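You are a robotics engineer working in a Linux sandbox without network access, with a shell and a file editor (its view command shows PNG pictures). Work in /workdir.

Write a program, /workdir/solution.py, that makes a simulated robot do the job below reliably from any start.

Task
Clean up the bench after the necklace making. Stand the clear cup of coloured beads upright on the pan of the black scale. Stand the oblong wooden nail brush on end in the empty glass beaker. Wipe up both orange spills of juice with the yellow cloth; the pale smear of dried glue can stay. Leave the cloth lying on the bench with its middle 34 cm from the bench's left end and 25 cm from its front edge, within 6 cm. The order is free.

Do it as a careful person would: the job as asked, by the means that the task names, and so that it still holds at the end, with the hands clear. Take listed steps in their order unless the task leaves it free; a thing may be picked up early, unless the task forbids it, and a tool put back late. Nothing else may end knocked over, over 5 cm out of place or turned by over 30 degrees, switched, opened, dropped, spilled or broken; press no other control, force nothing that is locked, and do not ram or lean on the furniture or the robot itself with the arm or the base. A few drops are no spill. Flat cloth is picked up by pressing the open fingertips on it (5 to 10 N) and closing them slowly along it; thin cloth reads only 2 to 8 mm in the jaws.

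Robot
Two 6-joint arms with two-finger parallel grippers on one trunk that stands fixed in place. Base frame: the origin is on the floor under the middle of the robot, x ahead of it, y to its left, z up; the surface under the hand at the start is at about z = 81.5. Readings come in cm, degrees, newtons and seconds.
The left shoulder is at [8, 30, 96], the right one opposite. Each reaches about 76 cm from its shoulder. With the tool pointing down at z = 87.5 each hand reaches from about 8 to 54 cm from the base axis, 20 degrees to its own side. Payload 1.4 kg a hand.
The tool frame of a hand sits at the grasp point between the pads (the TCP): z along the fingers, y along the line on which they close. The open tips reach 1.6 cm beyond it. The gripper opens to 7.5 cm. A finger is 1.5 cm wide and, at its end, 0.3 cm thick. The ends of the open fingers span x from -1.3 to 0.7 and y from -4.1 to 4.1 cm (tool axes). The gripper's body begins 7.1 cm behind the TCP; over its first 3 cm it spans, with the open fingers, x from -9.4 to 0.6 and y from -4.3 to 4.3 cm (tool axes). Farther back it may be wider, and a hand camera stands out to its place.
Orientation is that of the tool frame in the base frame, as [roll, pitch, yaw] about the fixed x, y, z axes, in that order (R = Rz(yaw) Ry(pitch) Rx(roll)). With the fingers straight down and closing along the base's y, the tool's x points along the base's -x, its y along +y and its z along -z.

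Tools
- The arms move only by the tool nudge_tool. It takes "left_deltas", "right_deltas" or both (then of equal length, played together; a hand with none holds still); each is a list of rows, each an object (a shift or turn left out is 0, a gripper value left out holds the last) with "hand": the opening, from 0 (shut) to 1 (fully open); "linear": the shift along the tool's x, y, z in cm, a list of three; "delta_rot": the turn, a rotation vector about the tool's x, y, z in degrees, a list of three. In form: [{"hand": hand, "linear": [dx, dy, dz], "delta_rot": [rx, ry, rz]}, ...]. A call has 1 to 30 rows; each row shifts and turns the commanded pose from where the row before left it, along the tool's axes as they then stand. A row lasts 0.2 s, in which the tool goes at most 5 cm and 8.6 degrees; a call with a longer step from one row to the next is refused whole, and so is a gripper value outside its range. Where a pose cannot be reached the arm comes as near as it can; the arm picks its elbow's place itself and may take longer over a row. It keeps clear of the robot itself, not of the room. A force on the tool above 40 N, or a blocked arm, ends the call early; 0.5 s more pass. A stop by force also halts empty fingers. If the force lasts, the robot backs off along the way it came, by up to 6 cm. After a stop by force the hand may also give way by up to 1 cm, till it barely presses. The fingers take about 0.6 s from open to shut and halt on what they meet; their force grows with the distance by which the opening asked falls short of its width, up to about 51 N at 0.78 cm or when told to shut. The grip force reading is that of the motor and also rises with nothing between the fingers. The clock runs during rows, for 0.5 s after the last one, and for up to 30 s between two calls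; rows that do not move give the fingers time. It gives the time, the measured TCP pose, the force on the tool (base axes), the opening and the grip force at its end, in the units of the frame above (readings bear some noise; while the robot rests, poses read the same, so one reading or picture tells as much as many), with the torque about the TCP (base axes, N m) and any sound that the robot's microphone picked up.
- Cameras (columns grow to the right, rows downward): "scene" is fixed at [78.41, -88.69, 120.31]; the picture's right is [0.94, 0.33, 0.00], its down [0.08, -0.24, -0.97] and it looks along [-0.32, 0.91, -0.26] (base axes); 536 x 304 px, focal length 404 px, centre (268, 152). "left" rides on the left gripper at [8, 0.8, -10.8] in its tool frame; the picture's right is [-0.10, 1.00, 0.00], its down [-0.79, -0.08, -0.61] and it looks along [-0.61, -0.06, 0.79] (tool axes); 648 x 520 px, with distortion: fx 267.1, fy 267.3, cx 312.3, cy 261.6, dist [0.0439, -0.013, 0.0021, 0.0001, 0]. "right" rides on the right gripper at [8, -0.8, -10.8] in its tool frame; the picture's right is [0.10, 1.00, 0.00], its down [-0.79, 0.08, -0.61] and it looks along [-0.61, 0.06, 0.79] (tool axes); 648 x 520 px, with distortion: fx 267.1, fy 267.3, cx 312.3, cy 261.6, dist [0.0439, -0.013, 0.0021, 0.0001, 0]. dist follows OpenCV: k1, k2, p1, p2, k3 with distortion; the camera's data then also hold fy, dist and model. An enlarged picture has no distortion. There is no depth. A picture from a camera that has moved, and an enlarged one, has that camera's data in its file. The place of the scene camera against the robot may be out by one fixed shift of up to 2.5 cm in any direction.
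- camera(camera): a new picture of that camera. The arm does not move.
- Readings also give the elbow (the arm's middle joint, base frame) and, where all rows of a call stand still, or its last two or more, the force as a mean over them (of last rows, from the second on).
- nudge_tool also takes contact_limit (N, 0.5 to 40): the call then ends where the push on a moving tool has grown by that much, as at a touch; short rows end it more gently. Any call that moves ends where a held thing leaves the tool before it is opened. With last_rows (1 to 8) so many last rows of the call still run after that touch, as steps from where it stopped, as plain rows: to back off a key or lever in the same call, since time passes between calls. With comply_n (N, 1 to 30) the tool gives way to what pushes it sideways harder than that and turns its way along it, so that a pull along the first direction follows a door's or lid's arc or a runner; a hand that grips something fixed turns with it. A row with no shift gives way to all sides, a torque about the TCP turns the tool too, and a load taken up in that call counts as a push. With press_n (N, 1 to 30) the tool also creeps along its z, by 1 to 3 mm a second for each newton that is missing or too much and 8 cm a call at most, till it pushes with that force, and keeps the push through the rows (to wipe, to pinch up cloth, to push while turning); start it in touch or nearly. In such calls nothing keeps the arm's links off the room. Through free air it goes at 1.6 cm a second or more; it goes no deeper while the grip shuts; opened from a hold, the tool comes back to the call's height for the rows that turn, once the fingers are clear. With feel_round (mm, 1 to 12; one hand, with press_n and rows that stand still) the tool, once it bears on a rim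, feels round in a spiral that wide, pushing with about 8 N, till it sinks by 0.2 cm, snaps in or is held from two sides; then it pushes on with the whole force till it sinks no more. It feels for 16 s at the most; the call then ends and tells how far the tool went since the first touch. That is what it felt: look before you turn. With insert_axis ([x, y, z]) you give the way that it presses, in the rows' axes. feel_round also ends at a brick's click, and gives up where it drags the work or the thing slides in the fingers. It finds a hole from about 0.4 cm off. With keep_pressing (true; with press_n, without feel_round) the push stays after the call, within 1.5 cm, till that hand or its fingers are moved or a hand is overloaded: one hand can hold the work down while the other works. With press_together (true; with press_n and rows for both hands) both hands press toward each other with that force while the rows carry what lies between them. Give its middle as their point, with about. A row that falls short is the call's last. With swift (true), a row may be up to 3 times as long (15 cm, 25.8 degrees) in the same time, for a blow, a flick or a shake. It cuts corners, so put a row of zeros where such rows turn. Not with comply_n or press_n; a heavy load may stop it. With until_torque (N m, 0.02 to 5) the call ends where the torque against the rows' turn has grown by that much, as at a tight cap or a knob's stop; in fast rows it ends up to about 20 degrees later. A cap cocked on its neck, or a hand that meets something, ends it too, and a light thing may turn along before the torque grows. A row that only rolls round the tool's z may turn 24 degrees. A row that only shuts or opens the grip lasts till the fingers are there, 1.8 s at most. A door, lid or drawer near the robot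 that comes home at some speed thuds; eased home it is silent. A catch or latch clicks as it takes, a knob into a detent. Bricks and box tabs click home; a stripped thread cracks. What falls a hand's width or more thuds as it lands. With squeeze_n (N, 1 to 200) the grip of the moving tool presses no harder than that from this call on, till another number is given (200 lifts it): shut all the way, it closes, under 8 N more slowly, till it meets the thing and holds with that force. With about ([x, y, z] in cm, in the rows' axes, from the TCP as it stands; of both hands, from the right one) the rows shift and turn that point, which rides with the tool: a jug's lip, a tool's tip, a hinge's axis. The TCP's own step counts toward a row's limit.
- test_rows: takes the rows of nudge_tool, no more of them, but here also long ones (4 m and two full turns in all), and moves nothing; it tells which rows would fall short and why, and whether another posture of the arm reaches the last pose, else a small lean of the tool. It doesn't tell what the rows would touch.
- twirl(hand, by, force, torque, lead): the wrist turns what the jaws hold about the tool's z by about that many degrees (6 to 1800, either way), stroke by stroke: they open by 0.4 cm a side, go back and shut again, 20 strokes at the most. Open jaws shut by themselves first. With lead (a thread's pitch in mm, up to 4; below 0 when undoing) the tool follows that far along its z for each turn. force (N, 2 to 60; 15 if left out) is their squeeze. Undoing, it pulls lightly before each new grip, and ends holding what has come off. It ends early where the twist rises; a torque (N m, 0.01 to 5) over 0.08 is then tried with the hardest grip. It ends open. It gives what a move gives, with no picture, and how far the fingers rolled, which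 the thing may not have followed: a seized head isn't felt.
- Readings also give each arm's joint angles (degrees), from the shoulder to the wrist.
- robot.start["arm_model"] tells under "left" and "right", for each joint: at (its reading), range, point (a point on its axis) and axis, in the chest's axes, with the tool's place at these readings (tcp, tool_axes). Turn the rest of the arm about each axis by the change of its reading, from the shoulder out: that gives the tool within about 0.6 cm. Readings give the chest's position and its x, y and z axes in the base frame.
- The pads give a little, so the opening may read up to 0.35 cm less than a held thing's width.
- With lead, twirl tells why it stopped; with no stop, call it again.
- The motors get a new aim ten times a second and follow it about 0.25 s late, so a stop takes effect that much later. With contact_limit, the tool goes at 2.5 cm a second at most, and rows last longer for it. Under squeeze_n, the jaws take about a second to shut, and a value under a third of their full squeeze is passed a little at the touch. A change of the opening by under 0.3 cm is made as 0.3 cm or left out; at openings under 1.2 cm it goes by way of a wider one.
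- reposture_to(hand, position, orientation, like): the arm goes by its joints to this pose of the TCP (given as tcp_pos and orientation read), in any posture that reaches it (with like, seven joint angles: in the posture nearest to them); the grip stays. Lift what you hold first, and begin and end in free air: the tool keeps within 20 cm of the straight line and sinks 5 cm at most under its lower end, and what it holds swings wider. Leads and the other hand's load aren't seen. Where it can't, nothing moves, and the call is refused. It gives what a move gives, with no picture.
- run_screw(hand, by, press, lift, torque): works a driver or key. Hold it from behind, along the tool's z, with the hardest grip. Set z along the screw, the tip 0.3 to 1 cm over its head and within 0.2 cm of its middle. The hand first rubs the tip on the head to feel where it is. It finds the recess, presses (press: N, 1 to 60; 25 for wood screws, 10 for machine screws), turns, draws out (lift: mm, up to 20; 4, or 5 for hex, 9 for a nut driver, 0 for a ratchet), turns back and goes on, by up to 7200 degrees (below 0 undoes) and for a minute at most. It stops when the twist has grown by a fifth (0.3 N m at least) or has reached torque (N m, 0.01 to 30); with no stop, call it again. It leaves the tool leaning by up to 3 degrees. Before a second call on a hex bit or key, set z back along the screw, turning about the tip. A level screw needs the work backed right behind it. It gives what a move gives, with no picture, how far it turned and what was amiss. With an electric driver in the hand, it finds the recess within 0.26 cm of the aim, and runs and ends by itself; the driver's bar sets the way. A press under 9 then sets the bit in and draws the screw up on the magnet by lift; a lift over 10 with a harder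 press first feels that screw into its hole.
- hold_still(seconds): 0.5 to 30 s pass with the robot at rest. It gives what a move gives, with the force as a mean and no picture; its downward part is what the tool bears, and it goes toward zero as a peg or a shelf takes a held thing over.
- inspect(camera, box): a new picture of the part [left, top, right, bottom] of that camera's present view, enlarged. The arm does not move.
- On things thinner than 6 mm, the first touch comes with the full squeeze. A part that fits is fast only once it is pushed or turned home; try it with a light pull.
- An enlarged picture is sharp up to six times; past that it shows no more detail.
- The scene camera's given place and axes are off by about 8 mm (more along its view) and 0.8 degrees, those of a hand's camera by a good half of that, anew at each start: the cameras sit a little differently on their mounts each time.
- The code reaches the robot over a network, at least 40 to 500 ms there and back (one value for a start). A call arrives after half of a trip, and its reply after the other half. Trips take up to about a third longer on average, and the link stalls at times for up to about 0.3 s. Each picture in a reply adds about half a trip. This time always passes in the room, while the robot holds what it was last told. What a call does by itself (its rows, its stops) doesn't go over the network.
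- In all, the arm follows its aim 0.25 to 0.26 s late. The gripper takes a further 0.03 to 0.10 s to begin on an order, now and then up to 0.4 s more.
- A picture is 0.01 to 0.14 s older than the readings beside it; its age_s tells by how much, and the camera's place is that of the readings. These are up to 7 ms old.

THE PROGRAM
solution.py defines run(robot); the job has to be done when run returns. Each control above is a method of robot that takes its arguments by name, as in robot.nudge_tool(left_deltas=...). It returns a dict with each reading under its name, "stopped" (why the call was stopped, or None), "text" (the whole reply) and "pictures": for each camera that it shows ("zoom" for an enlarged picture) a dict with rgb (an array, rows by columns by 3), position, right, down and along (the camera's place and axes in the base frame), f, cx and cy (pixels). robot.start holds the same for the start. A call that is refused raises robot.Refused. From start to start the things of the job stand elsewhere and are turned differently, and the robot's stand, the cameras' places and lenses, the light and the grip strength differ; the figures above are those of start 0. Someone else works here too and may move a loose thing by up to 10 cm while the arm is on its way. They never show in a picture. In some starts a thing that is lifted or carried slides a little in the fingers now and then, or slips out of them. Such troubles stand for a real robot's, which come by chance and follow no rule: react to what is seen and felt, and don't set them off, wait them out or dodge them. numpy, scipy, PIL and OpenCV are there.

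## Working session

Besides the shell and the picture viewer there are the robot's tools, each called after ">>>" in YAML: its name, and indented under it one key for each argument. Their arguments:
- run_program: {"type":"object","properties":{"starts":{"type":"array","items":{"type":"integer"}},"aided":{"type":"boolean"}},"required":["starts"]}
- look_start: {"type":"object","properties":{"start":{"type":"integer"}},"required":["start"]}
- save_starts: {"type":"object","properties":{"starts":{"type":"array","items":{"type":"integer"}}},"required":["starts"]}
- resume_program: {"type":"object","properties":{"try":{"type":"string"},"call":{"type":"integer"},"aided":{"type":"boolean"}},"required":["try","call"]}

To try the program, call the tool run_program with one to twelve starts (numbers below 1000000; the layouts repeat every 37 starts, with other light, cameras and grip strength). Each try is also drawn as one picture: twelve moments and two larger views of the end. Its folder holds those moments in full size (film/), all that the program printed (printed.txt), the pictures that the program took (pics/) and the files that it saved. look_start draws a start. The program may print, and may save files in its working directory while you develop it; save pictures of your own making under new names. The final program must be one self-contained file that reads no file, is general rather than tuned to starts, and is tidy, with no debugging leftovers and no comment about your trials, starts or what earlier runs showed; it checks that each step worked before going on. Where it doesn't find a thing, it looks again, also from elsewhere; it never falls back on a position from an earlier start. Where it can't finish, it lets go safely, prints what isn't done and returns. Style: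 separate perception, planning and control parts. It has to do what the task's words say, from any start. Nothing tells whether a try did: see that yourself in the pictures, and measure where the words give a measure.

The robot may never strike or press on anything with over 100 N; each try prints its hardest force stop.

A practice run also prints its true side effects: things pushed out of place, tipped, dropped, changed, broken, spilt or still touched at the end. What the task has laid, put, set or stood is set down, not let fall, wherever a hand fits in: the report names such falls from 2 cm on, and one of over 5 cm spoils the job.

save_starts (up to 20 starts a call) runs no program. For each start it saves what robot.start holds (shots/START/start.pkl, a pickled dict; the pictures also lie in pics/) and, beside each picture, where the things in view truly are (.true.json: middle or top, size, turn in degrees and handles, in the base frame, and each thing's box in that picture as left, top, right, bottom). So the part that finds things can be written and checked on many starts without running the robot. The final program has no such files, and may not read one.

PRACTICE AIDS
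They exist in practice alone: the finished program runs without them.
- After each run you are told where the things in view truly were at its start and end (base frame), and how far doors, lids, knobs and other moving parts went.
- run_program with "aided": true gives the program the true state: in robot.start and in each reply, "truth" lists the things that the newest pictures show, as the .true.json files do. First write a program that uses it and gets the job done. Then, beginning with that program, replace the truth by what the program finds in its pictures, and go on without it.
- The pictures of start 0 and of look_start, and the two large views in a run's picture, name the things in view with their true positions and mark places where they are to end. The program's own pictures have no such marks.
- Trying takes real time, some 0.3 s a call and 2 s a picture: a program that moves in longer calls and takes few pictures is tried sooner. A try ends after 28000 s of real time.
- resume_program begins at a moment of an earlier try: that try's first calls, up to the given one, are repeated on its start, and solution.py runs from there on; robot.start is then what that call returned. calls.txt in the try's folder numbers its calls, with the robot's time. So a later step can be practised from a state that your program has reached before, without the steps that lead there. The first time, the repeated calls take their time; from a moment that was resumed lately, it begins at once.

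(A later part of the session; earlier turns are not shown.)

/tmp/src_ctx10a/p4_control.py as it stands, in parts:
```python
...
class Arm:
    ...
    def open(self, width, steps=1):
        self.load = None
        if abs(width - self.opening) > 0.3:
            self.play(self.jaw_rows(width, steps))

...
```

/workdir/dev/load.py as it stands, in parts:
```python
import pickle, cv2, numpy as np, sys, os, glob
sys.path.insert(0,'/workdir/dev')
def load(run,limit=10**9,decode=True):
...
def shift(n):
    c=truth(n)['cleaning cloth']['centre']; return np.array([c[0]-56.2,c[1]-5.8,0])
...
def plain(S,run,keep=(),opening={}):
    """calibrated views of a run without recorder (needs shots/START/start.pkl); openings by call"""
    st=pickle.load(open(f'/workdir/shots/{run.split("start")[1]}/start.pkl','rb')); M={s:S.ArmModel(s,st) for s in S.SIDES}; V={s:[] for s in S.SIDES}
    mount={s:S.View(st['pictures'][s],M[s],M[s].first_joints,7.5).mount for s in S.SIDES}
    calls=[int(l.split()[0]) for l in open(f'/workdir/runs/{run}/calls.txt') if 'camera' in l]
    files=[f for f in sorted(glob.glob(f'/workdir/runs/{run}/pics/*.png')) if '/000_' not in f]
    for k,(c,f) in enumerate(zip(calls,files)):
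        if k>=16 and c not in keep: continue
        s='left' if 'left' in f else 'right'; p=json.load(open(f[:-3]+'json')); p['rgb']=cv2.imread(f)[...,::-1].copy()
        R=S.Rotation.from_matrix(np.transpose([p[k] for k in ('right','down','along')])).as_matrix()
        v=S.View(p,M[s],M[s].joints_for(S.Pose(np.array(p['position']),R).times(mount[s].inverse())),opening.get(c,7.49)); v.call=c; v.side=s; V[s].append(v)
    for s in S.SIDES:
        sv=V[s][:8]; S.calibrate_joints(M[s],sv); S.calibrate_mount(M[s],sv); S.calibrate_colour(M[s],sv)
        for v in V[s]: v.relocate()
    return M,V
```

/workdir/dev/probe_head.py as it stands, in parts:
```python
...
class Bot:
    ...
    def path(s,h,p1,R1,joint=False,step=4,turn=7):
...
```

View /workdir/view/a.png

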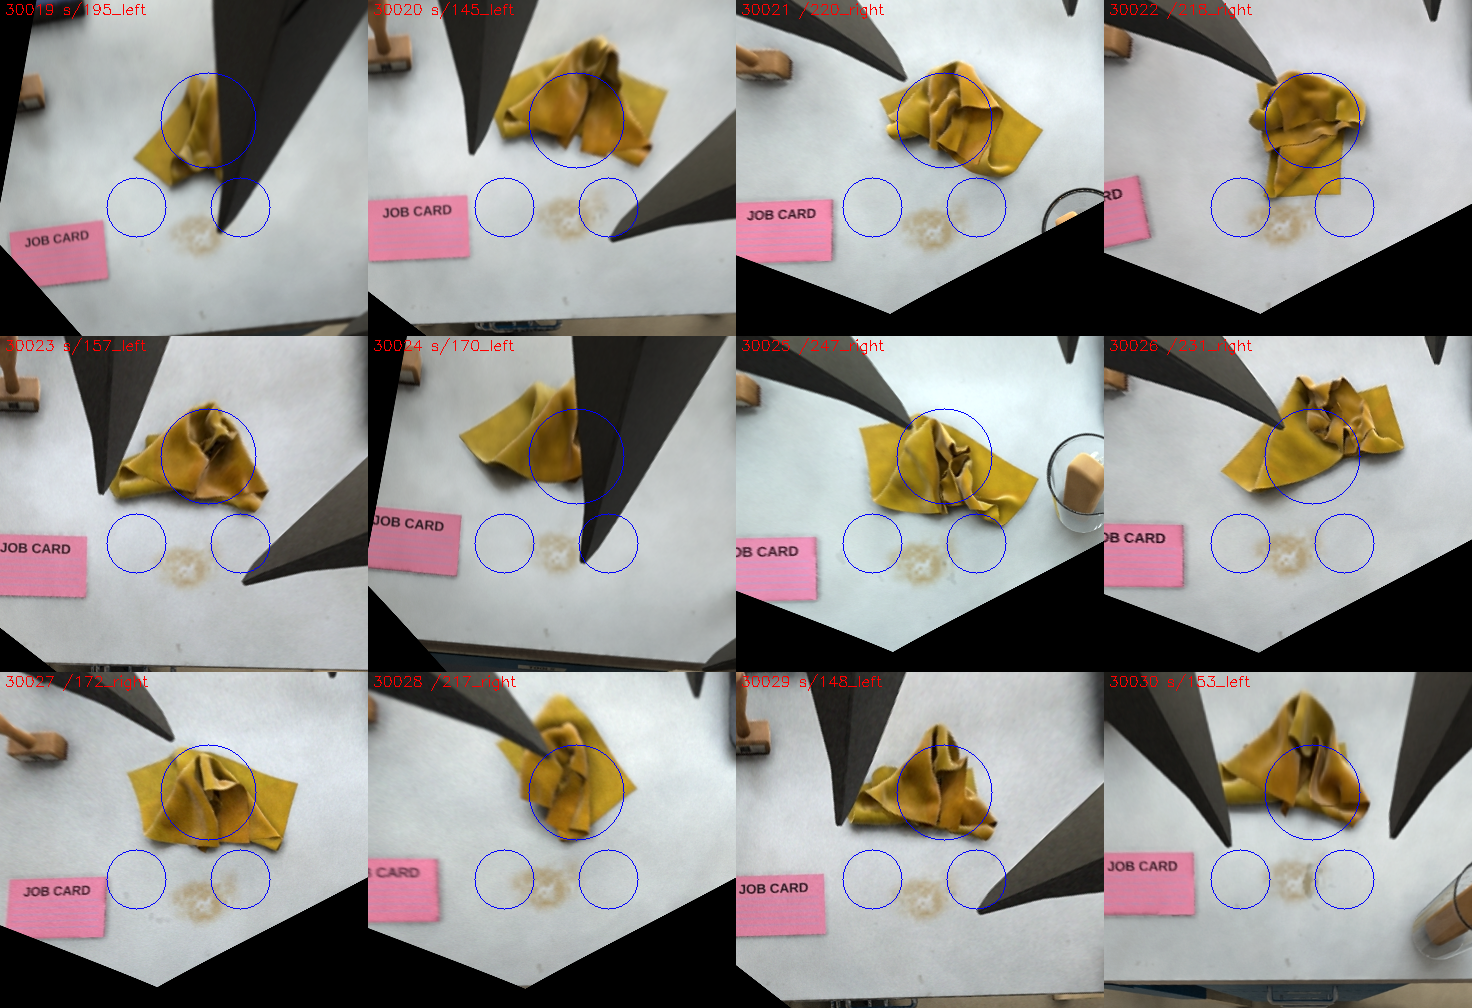

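```bash
cd /workdir && for n in 30020 30027; do echo $n; grep -n camera runs/038_start$n/calls.txt | tail -22 | cut -c1-40 | tr '\n' ';'; echo; ls runs/038_start$n/pics/*.png | tail -22 | xargs -n1 basename | tr '\n' ' '; echo; done
```

```text
30020
78:78 141.6 s camera;81:81 146.3 s camera;83:83 148.6 s camera;87:87 155.0 s camera;106:106 210.4 s camera;108:108 213.1 s camera;114:114 224.0 s camera;116:116 226.3 s camera;118:118 228.5 s camera;120:120 230.7 s camera;122:122 232.8 s camera;124:124 235.4 s camera;126:126 237.4 s camera;128:128 240.1 s camera;131:131 244.1 s camera;133:133 246.3 s camera;135:135 248.5 s camera;137:137 250.8 s camera;139:139 252.8 s camera;141:141 255.4 s camera;143:143 257.7 s camera;145:145 260.3 s camera;
098_left.png 102_left.png 104_left.png 109_left.png 132_left.png 134_left.png 141_left.png 143_left.png 145_left.png 147_left.png 150_left.png 152_left.png 154_left.png 156_left.png 159_right.png 162_right.png 164_right.png 166_right.png 168_right.png 170_right.png 172_right.png 175_right.png 
30027
75:75 151.6 s camera;79:79 164.8 s camera;83:83 176.6 s camera;88:88 192.0 s camera;107:107 254.9 s camera;109:109 257.3 s camera;114:114 268.7 s camera;116:116 271.4 s camera;118:118 274.2 s camera;120:120 276.6 s camera;122:122 279.1 s camera;124:124 282.2 s camera;126:126 284.8 s camera;128:128 287.9 s camera;131:131 292.7 s camera;133:133 295.3 s camera;135:135 298.0 s camera;137:137 300.7 s camera;139:139 303.2 s camera;141:141 306.4 s camera;143:143 309.0 s camera;145:145 312.2 s camera;
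095_left.png 100_right.png 105_left.png 111_right.png 135_left.png 137_left.png 143_left.png 145_left.png 148_left.png 150_left.png 152_left.png 154_left.png 156_left.png 158_left.png 162_right.png 164_right.png 166_right.png 168_right.png 170_right.png 172_right.png 175_right.png 177_right.png 
```

View /workdir/runs/038_start30020/film.png

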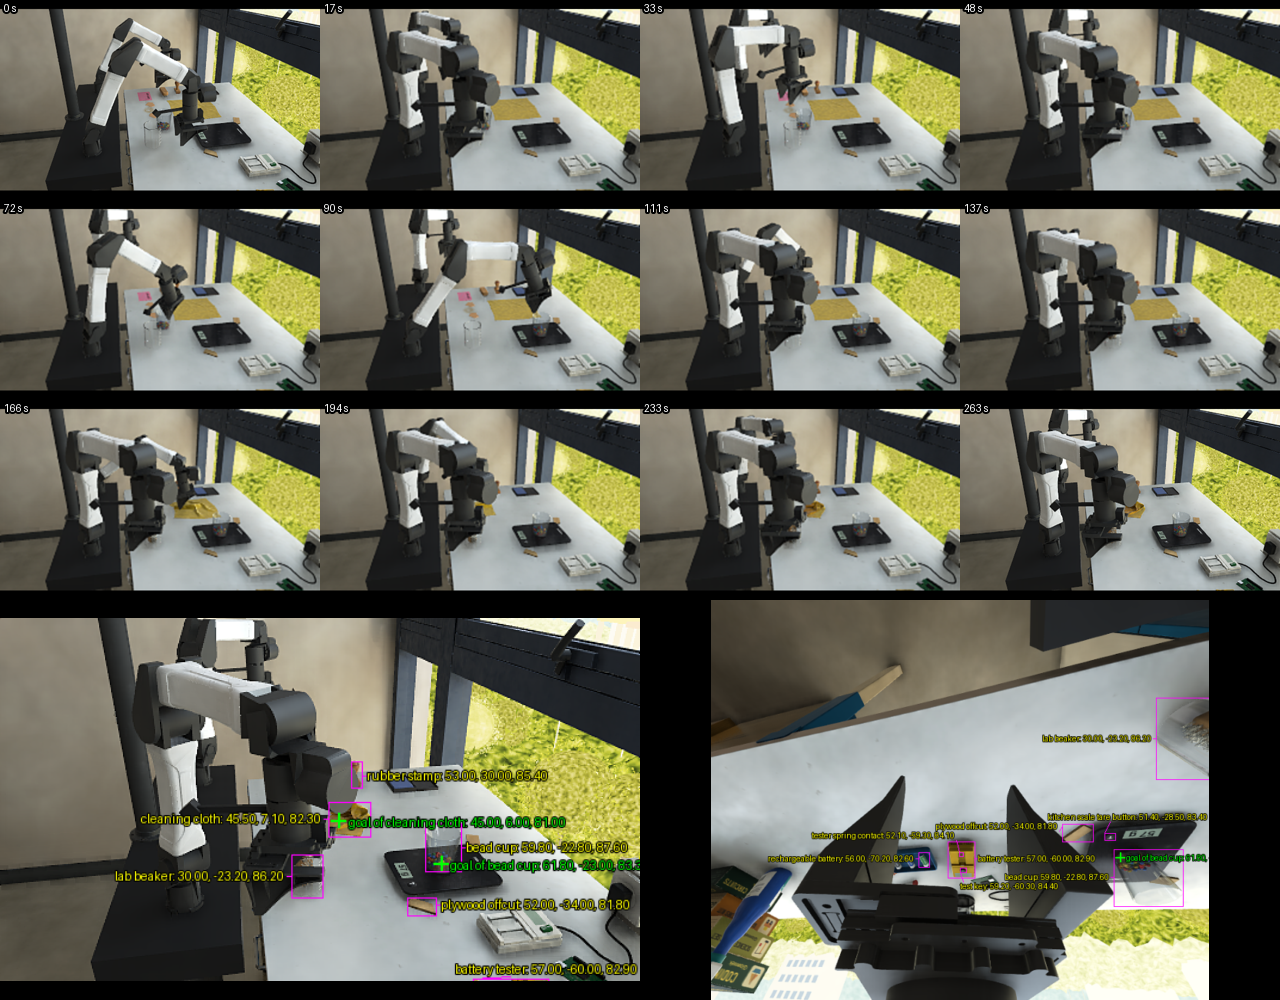

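```bash
cd /workdir && python - <<'E'
import cv2,numpy as np
rows=[]
for n,fs in ((30020,('109_left','132_left','134_left','166_right')),(30027,('111_right','135_left','137_left','172_right'))):
    rows.append([cv2.imread(f'runs/038_start{n}/pics/{f}.png')[::-1,::-1] for f in fs])
im=np.vstack([np.hstack([r[0],r[2]]) for r in rows])
cv2.imwrite('view/a.png',im)
cv2.imwrite('view/b.png',np.hstack([cv2.imread(f'runs/038_start30020/pics/{f}.png')[::-1,::-1] for f in ('164_right','166_right')]))
E
```

```text
(no output)
```

View /workdir/view/a.png

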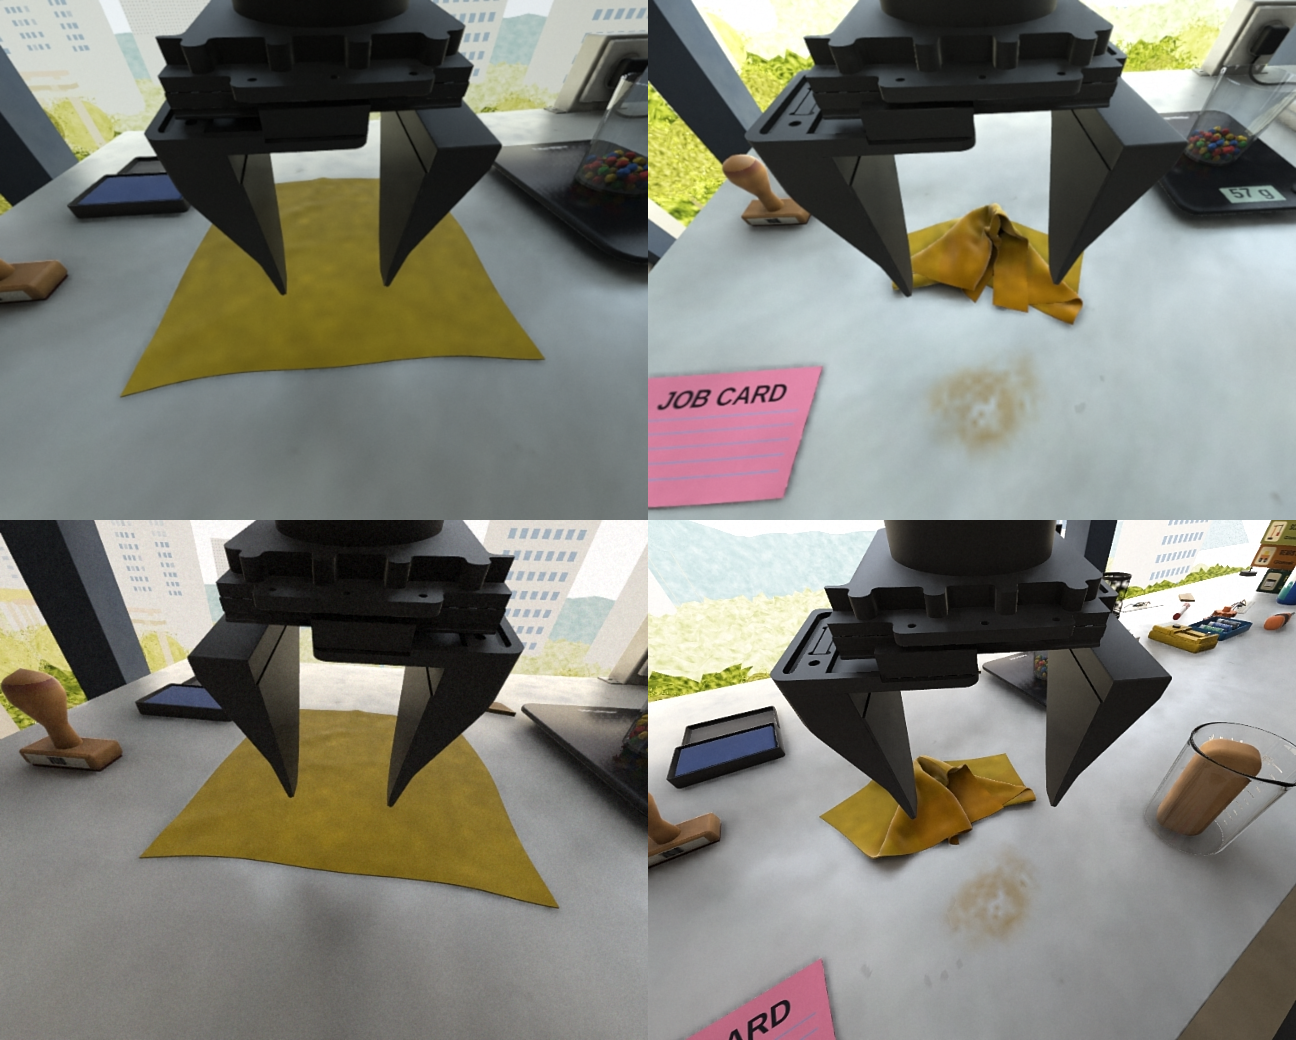

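View /workdir/view/b.png

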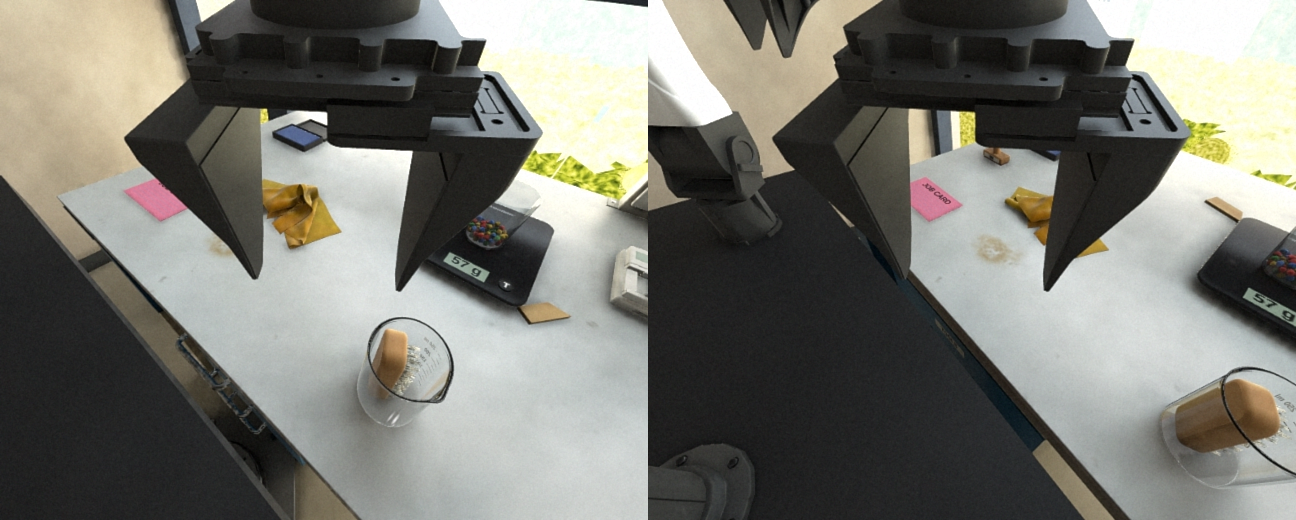

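```bash
cd /workdir && cat > /tmp/cmp.py <<'E'
import sys,glob,json,cv2,numpy as np
sys.path.insert(0,'/workdir/dev')
from load import shift
def proj(p,P):
    R=np.array([p[k] for k in ('right','down','along')]); L=(P-np.array(p['position']))@R.T
    z=np.maximum(L[...,2],1e-3); x,y=L[...,0]/z,L[...,1]/z; r2=np.minimum(x*x+y*y,3.5); k1,k2,*_=p['dist']; g=1+k1*r2+k2*r2*r2
    return np.stack([x*g*p['f']+p['cx'],y*g*p.get('fy',p['f'])+p['cy']],-1).astype(np.float32)
rows=[]
for n,k in ((30020,2),(30027,13),(30023,2),(30029,2)):
    d=f'/workdir/runs/038_start{n}'; sh=shift(n)
    files=[f for f in sorted(glob.glob(d+'/pics/*.png')) if '/000_' not in f]
    xs,ys=np.meshgrid(41-np.arange(260)/16,22-np.arange(420)/16,indexing='ij'); P=np.stack([xs,ys,np.full(xs.shape,81.5)],-1)+sh
    ims=[]
    for f in (files[k],files[-16+k]):
        p=json.load(open(f[:-3]+'json')); im=cv2.remap(cv2.imread(f),proj(p,P),None,cv2.INTER_CUBIC).astype(float)
        g=np.median(im.reshape(-1,3),0); im=(im/g*190).clip(0,255).astype(np.uint8); ims.append(im)
    b,g,r=cv2.split(cv2.GaussianBlur(ims[1],(0,0),2).astype(float)); w=((r-b)/(r+b+20)*255/0.25).clip(0,255).astype(np.uint8)
    ims.append(cv2.applyColorMap(w,cv2.COLORMAP_INFERNO)); cv2.putText(ims[0],str(n),(4,14),0,.5,(0,0,255),1)
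    rows.append(np.hstack(ims))
cv2.imwrite('/workdir/view/a.png',np.vstack(rows))
E
python /tmp/cmp.py
```

```text
(no output)
```

View /workdir/view/a.png

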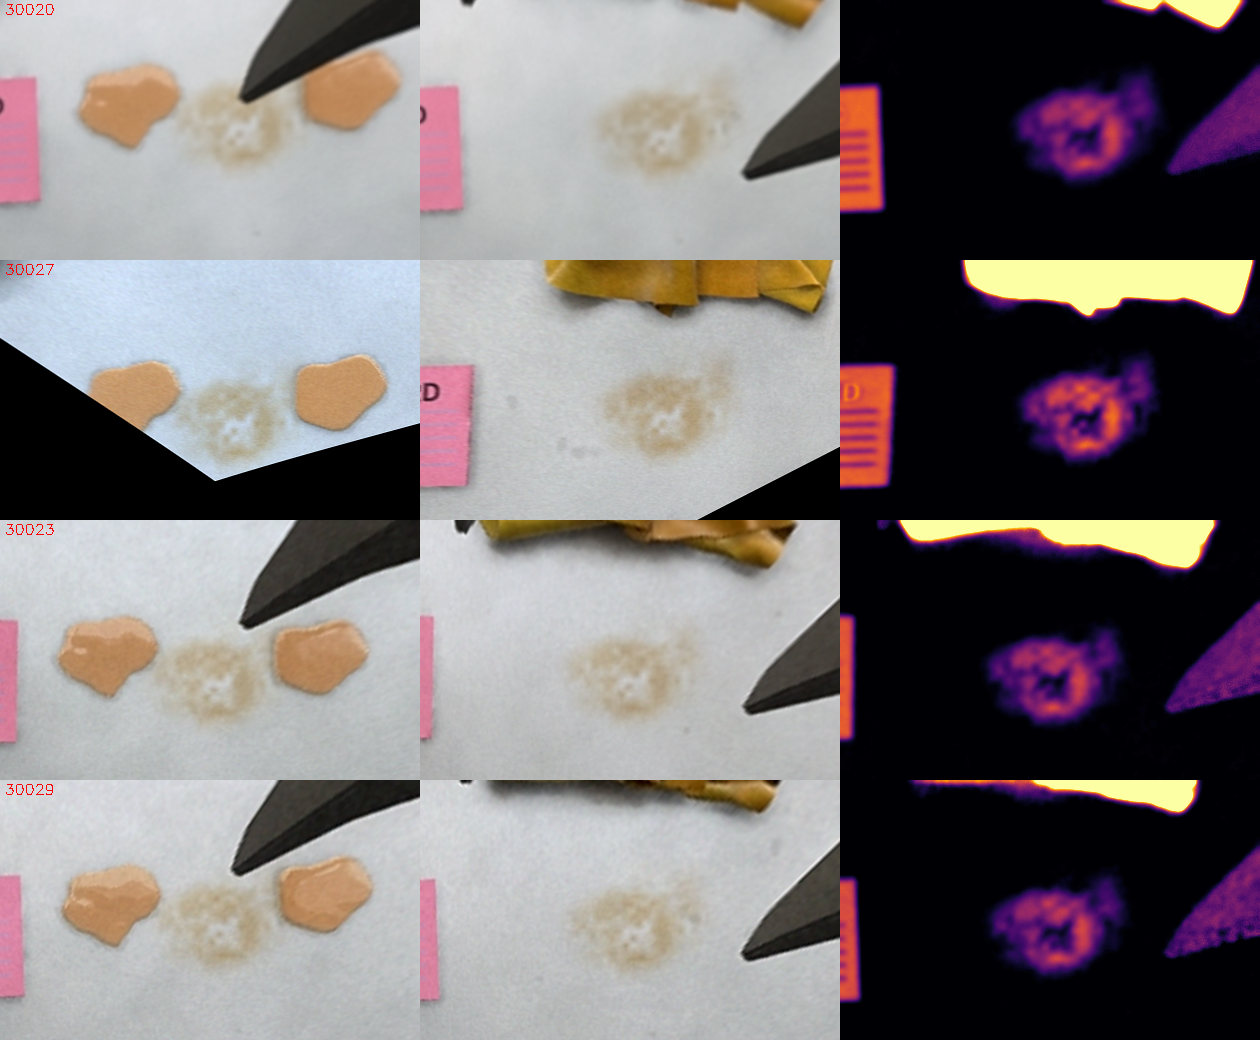

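```bash
cd /workdir && cp solution.py /tmp/solution_038.py
```

```text
(no output)
```

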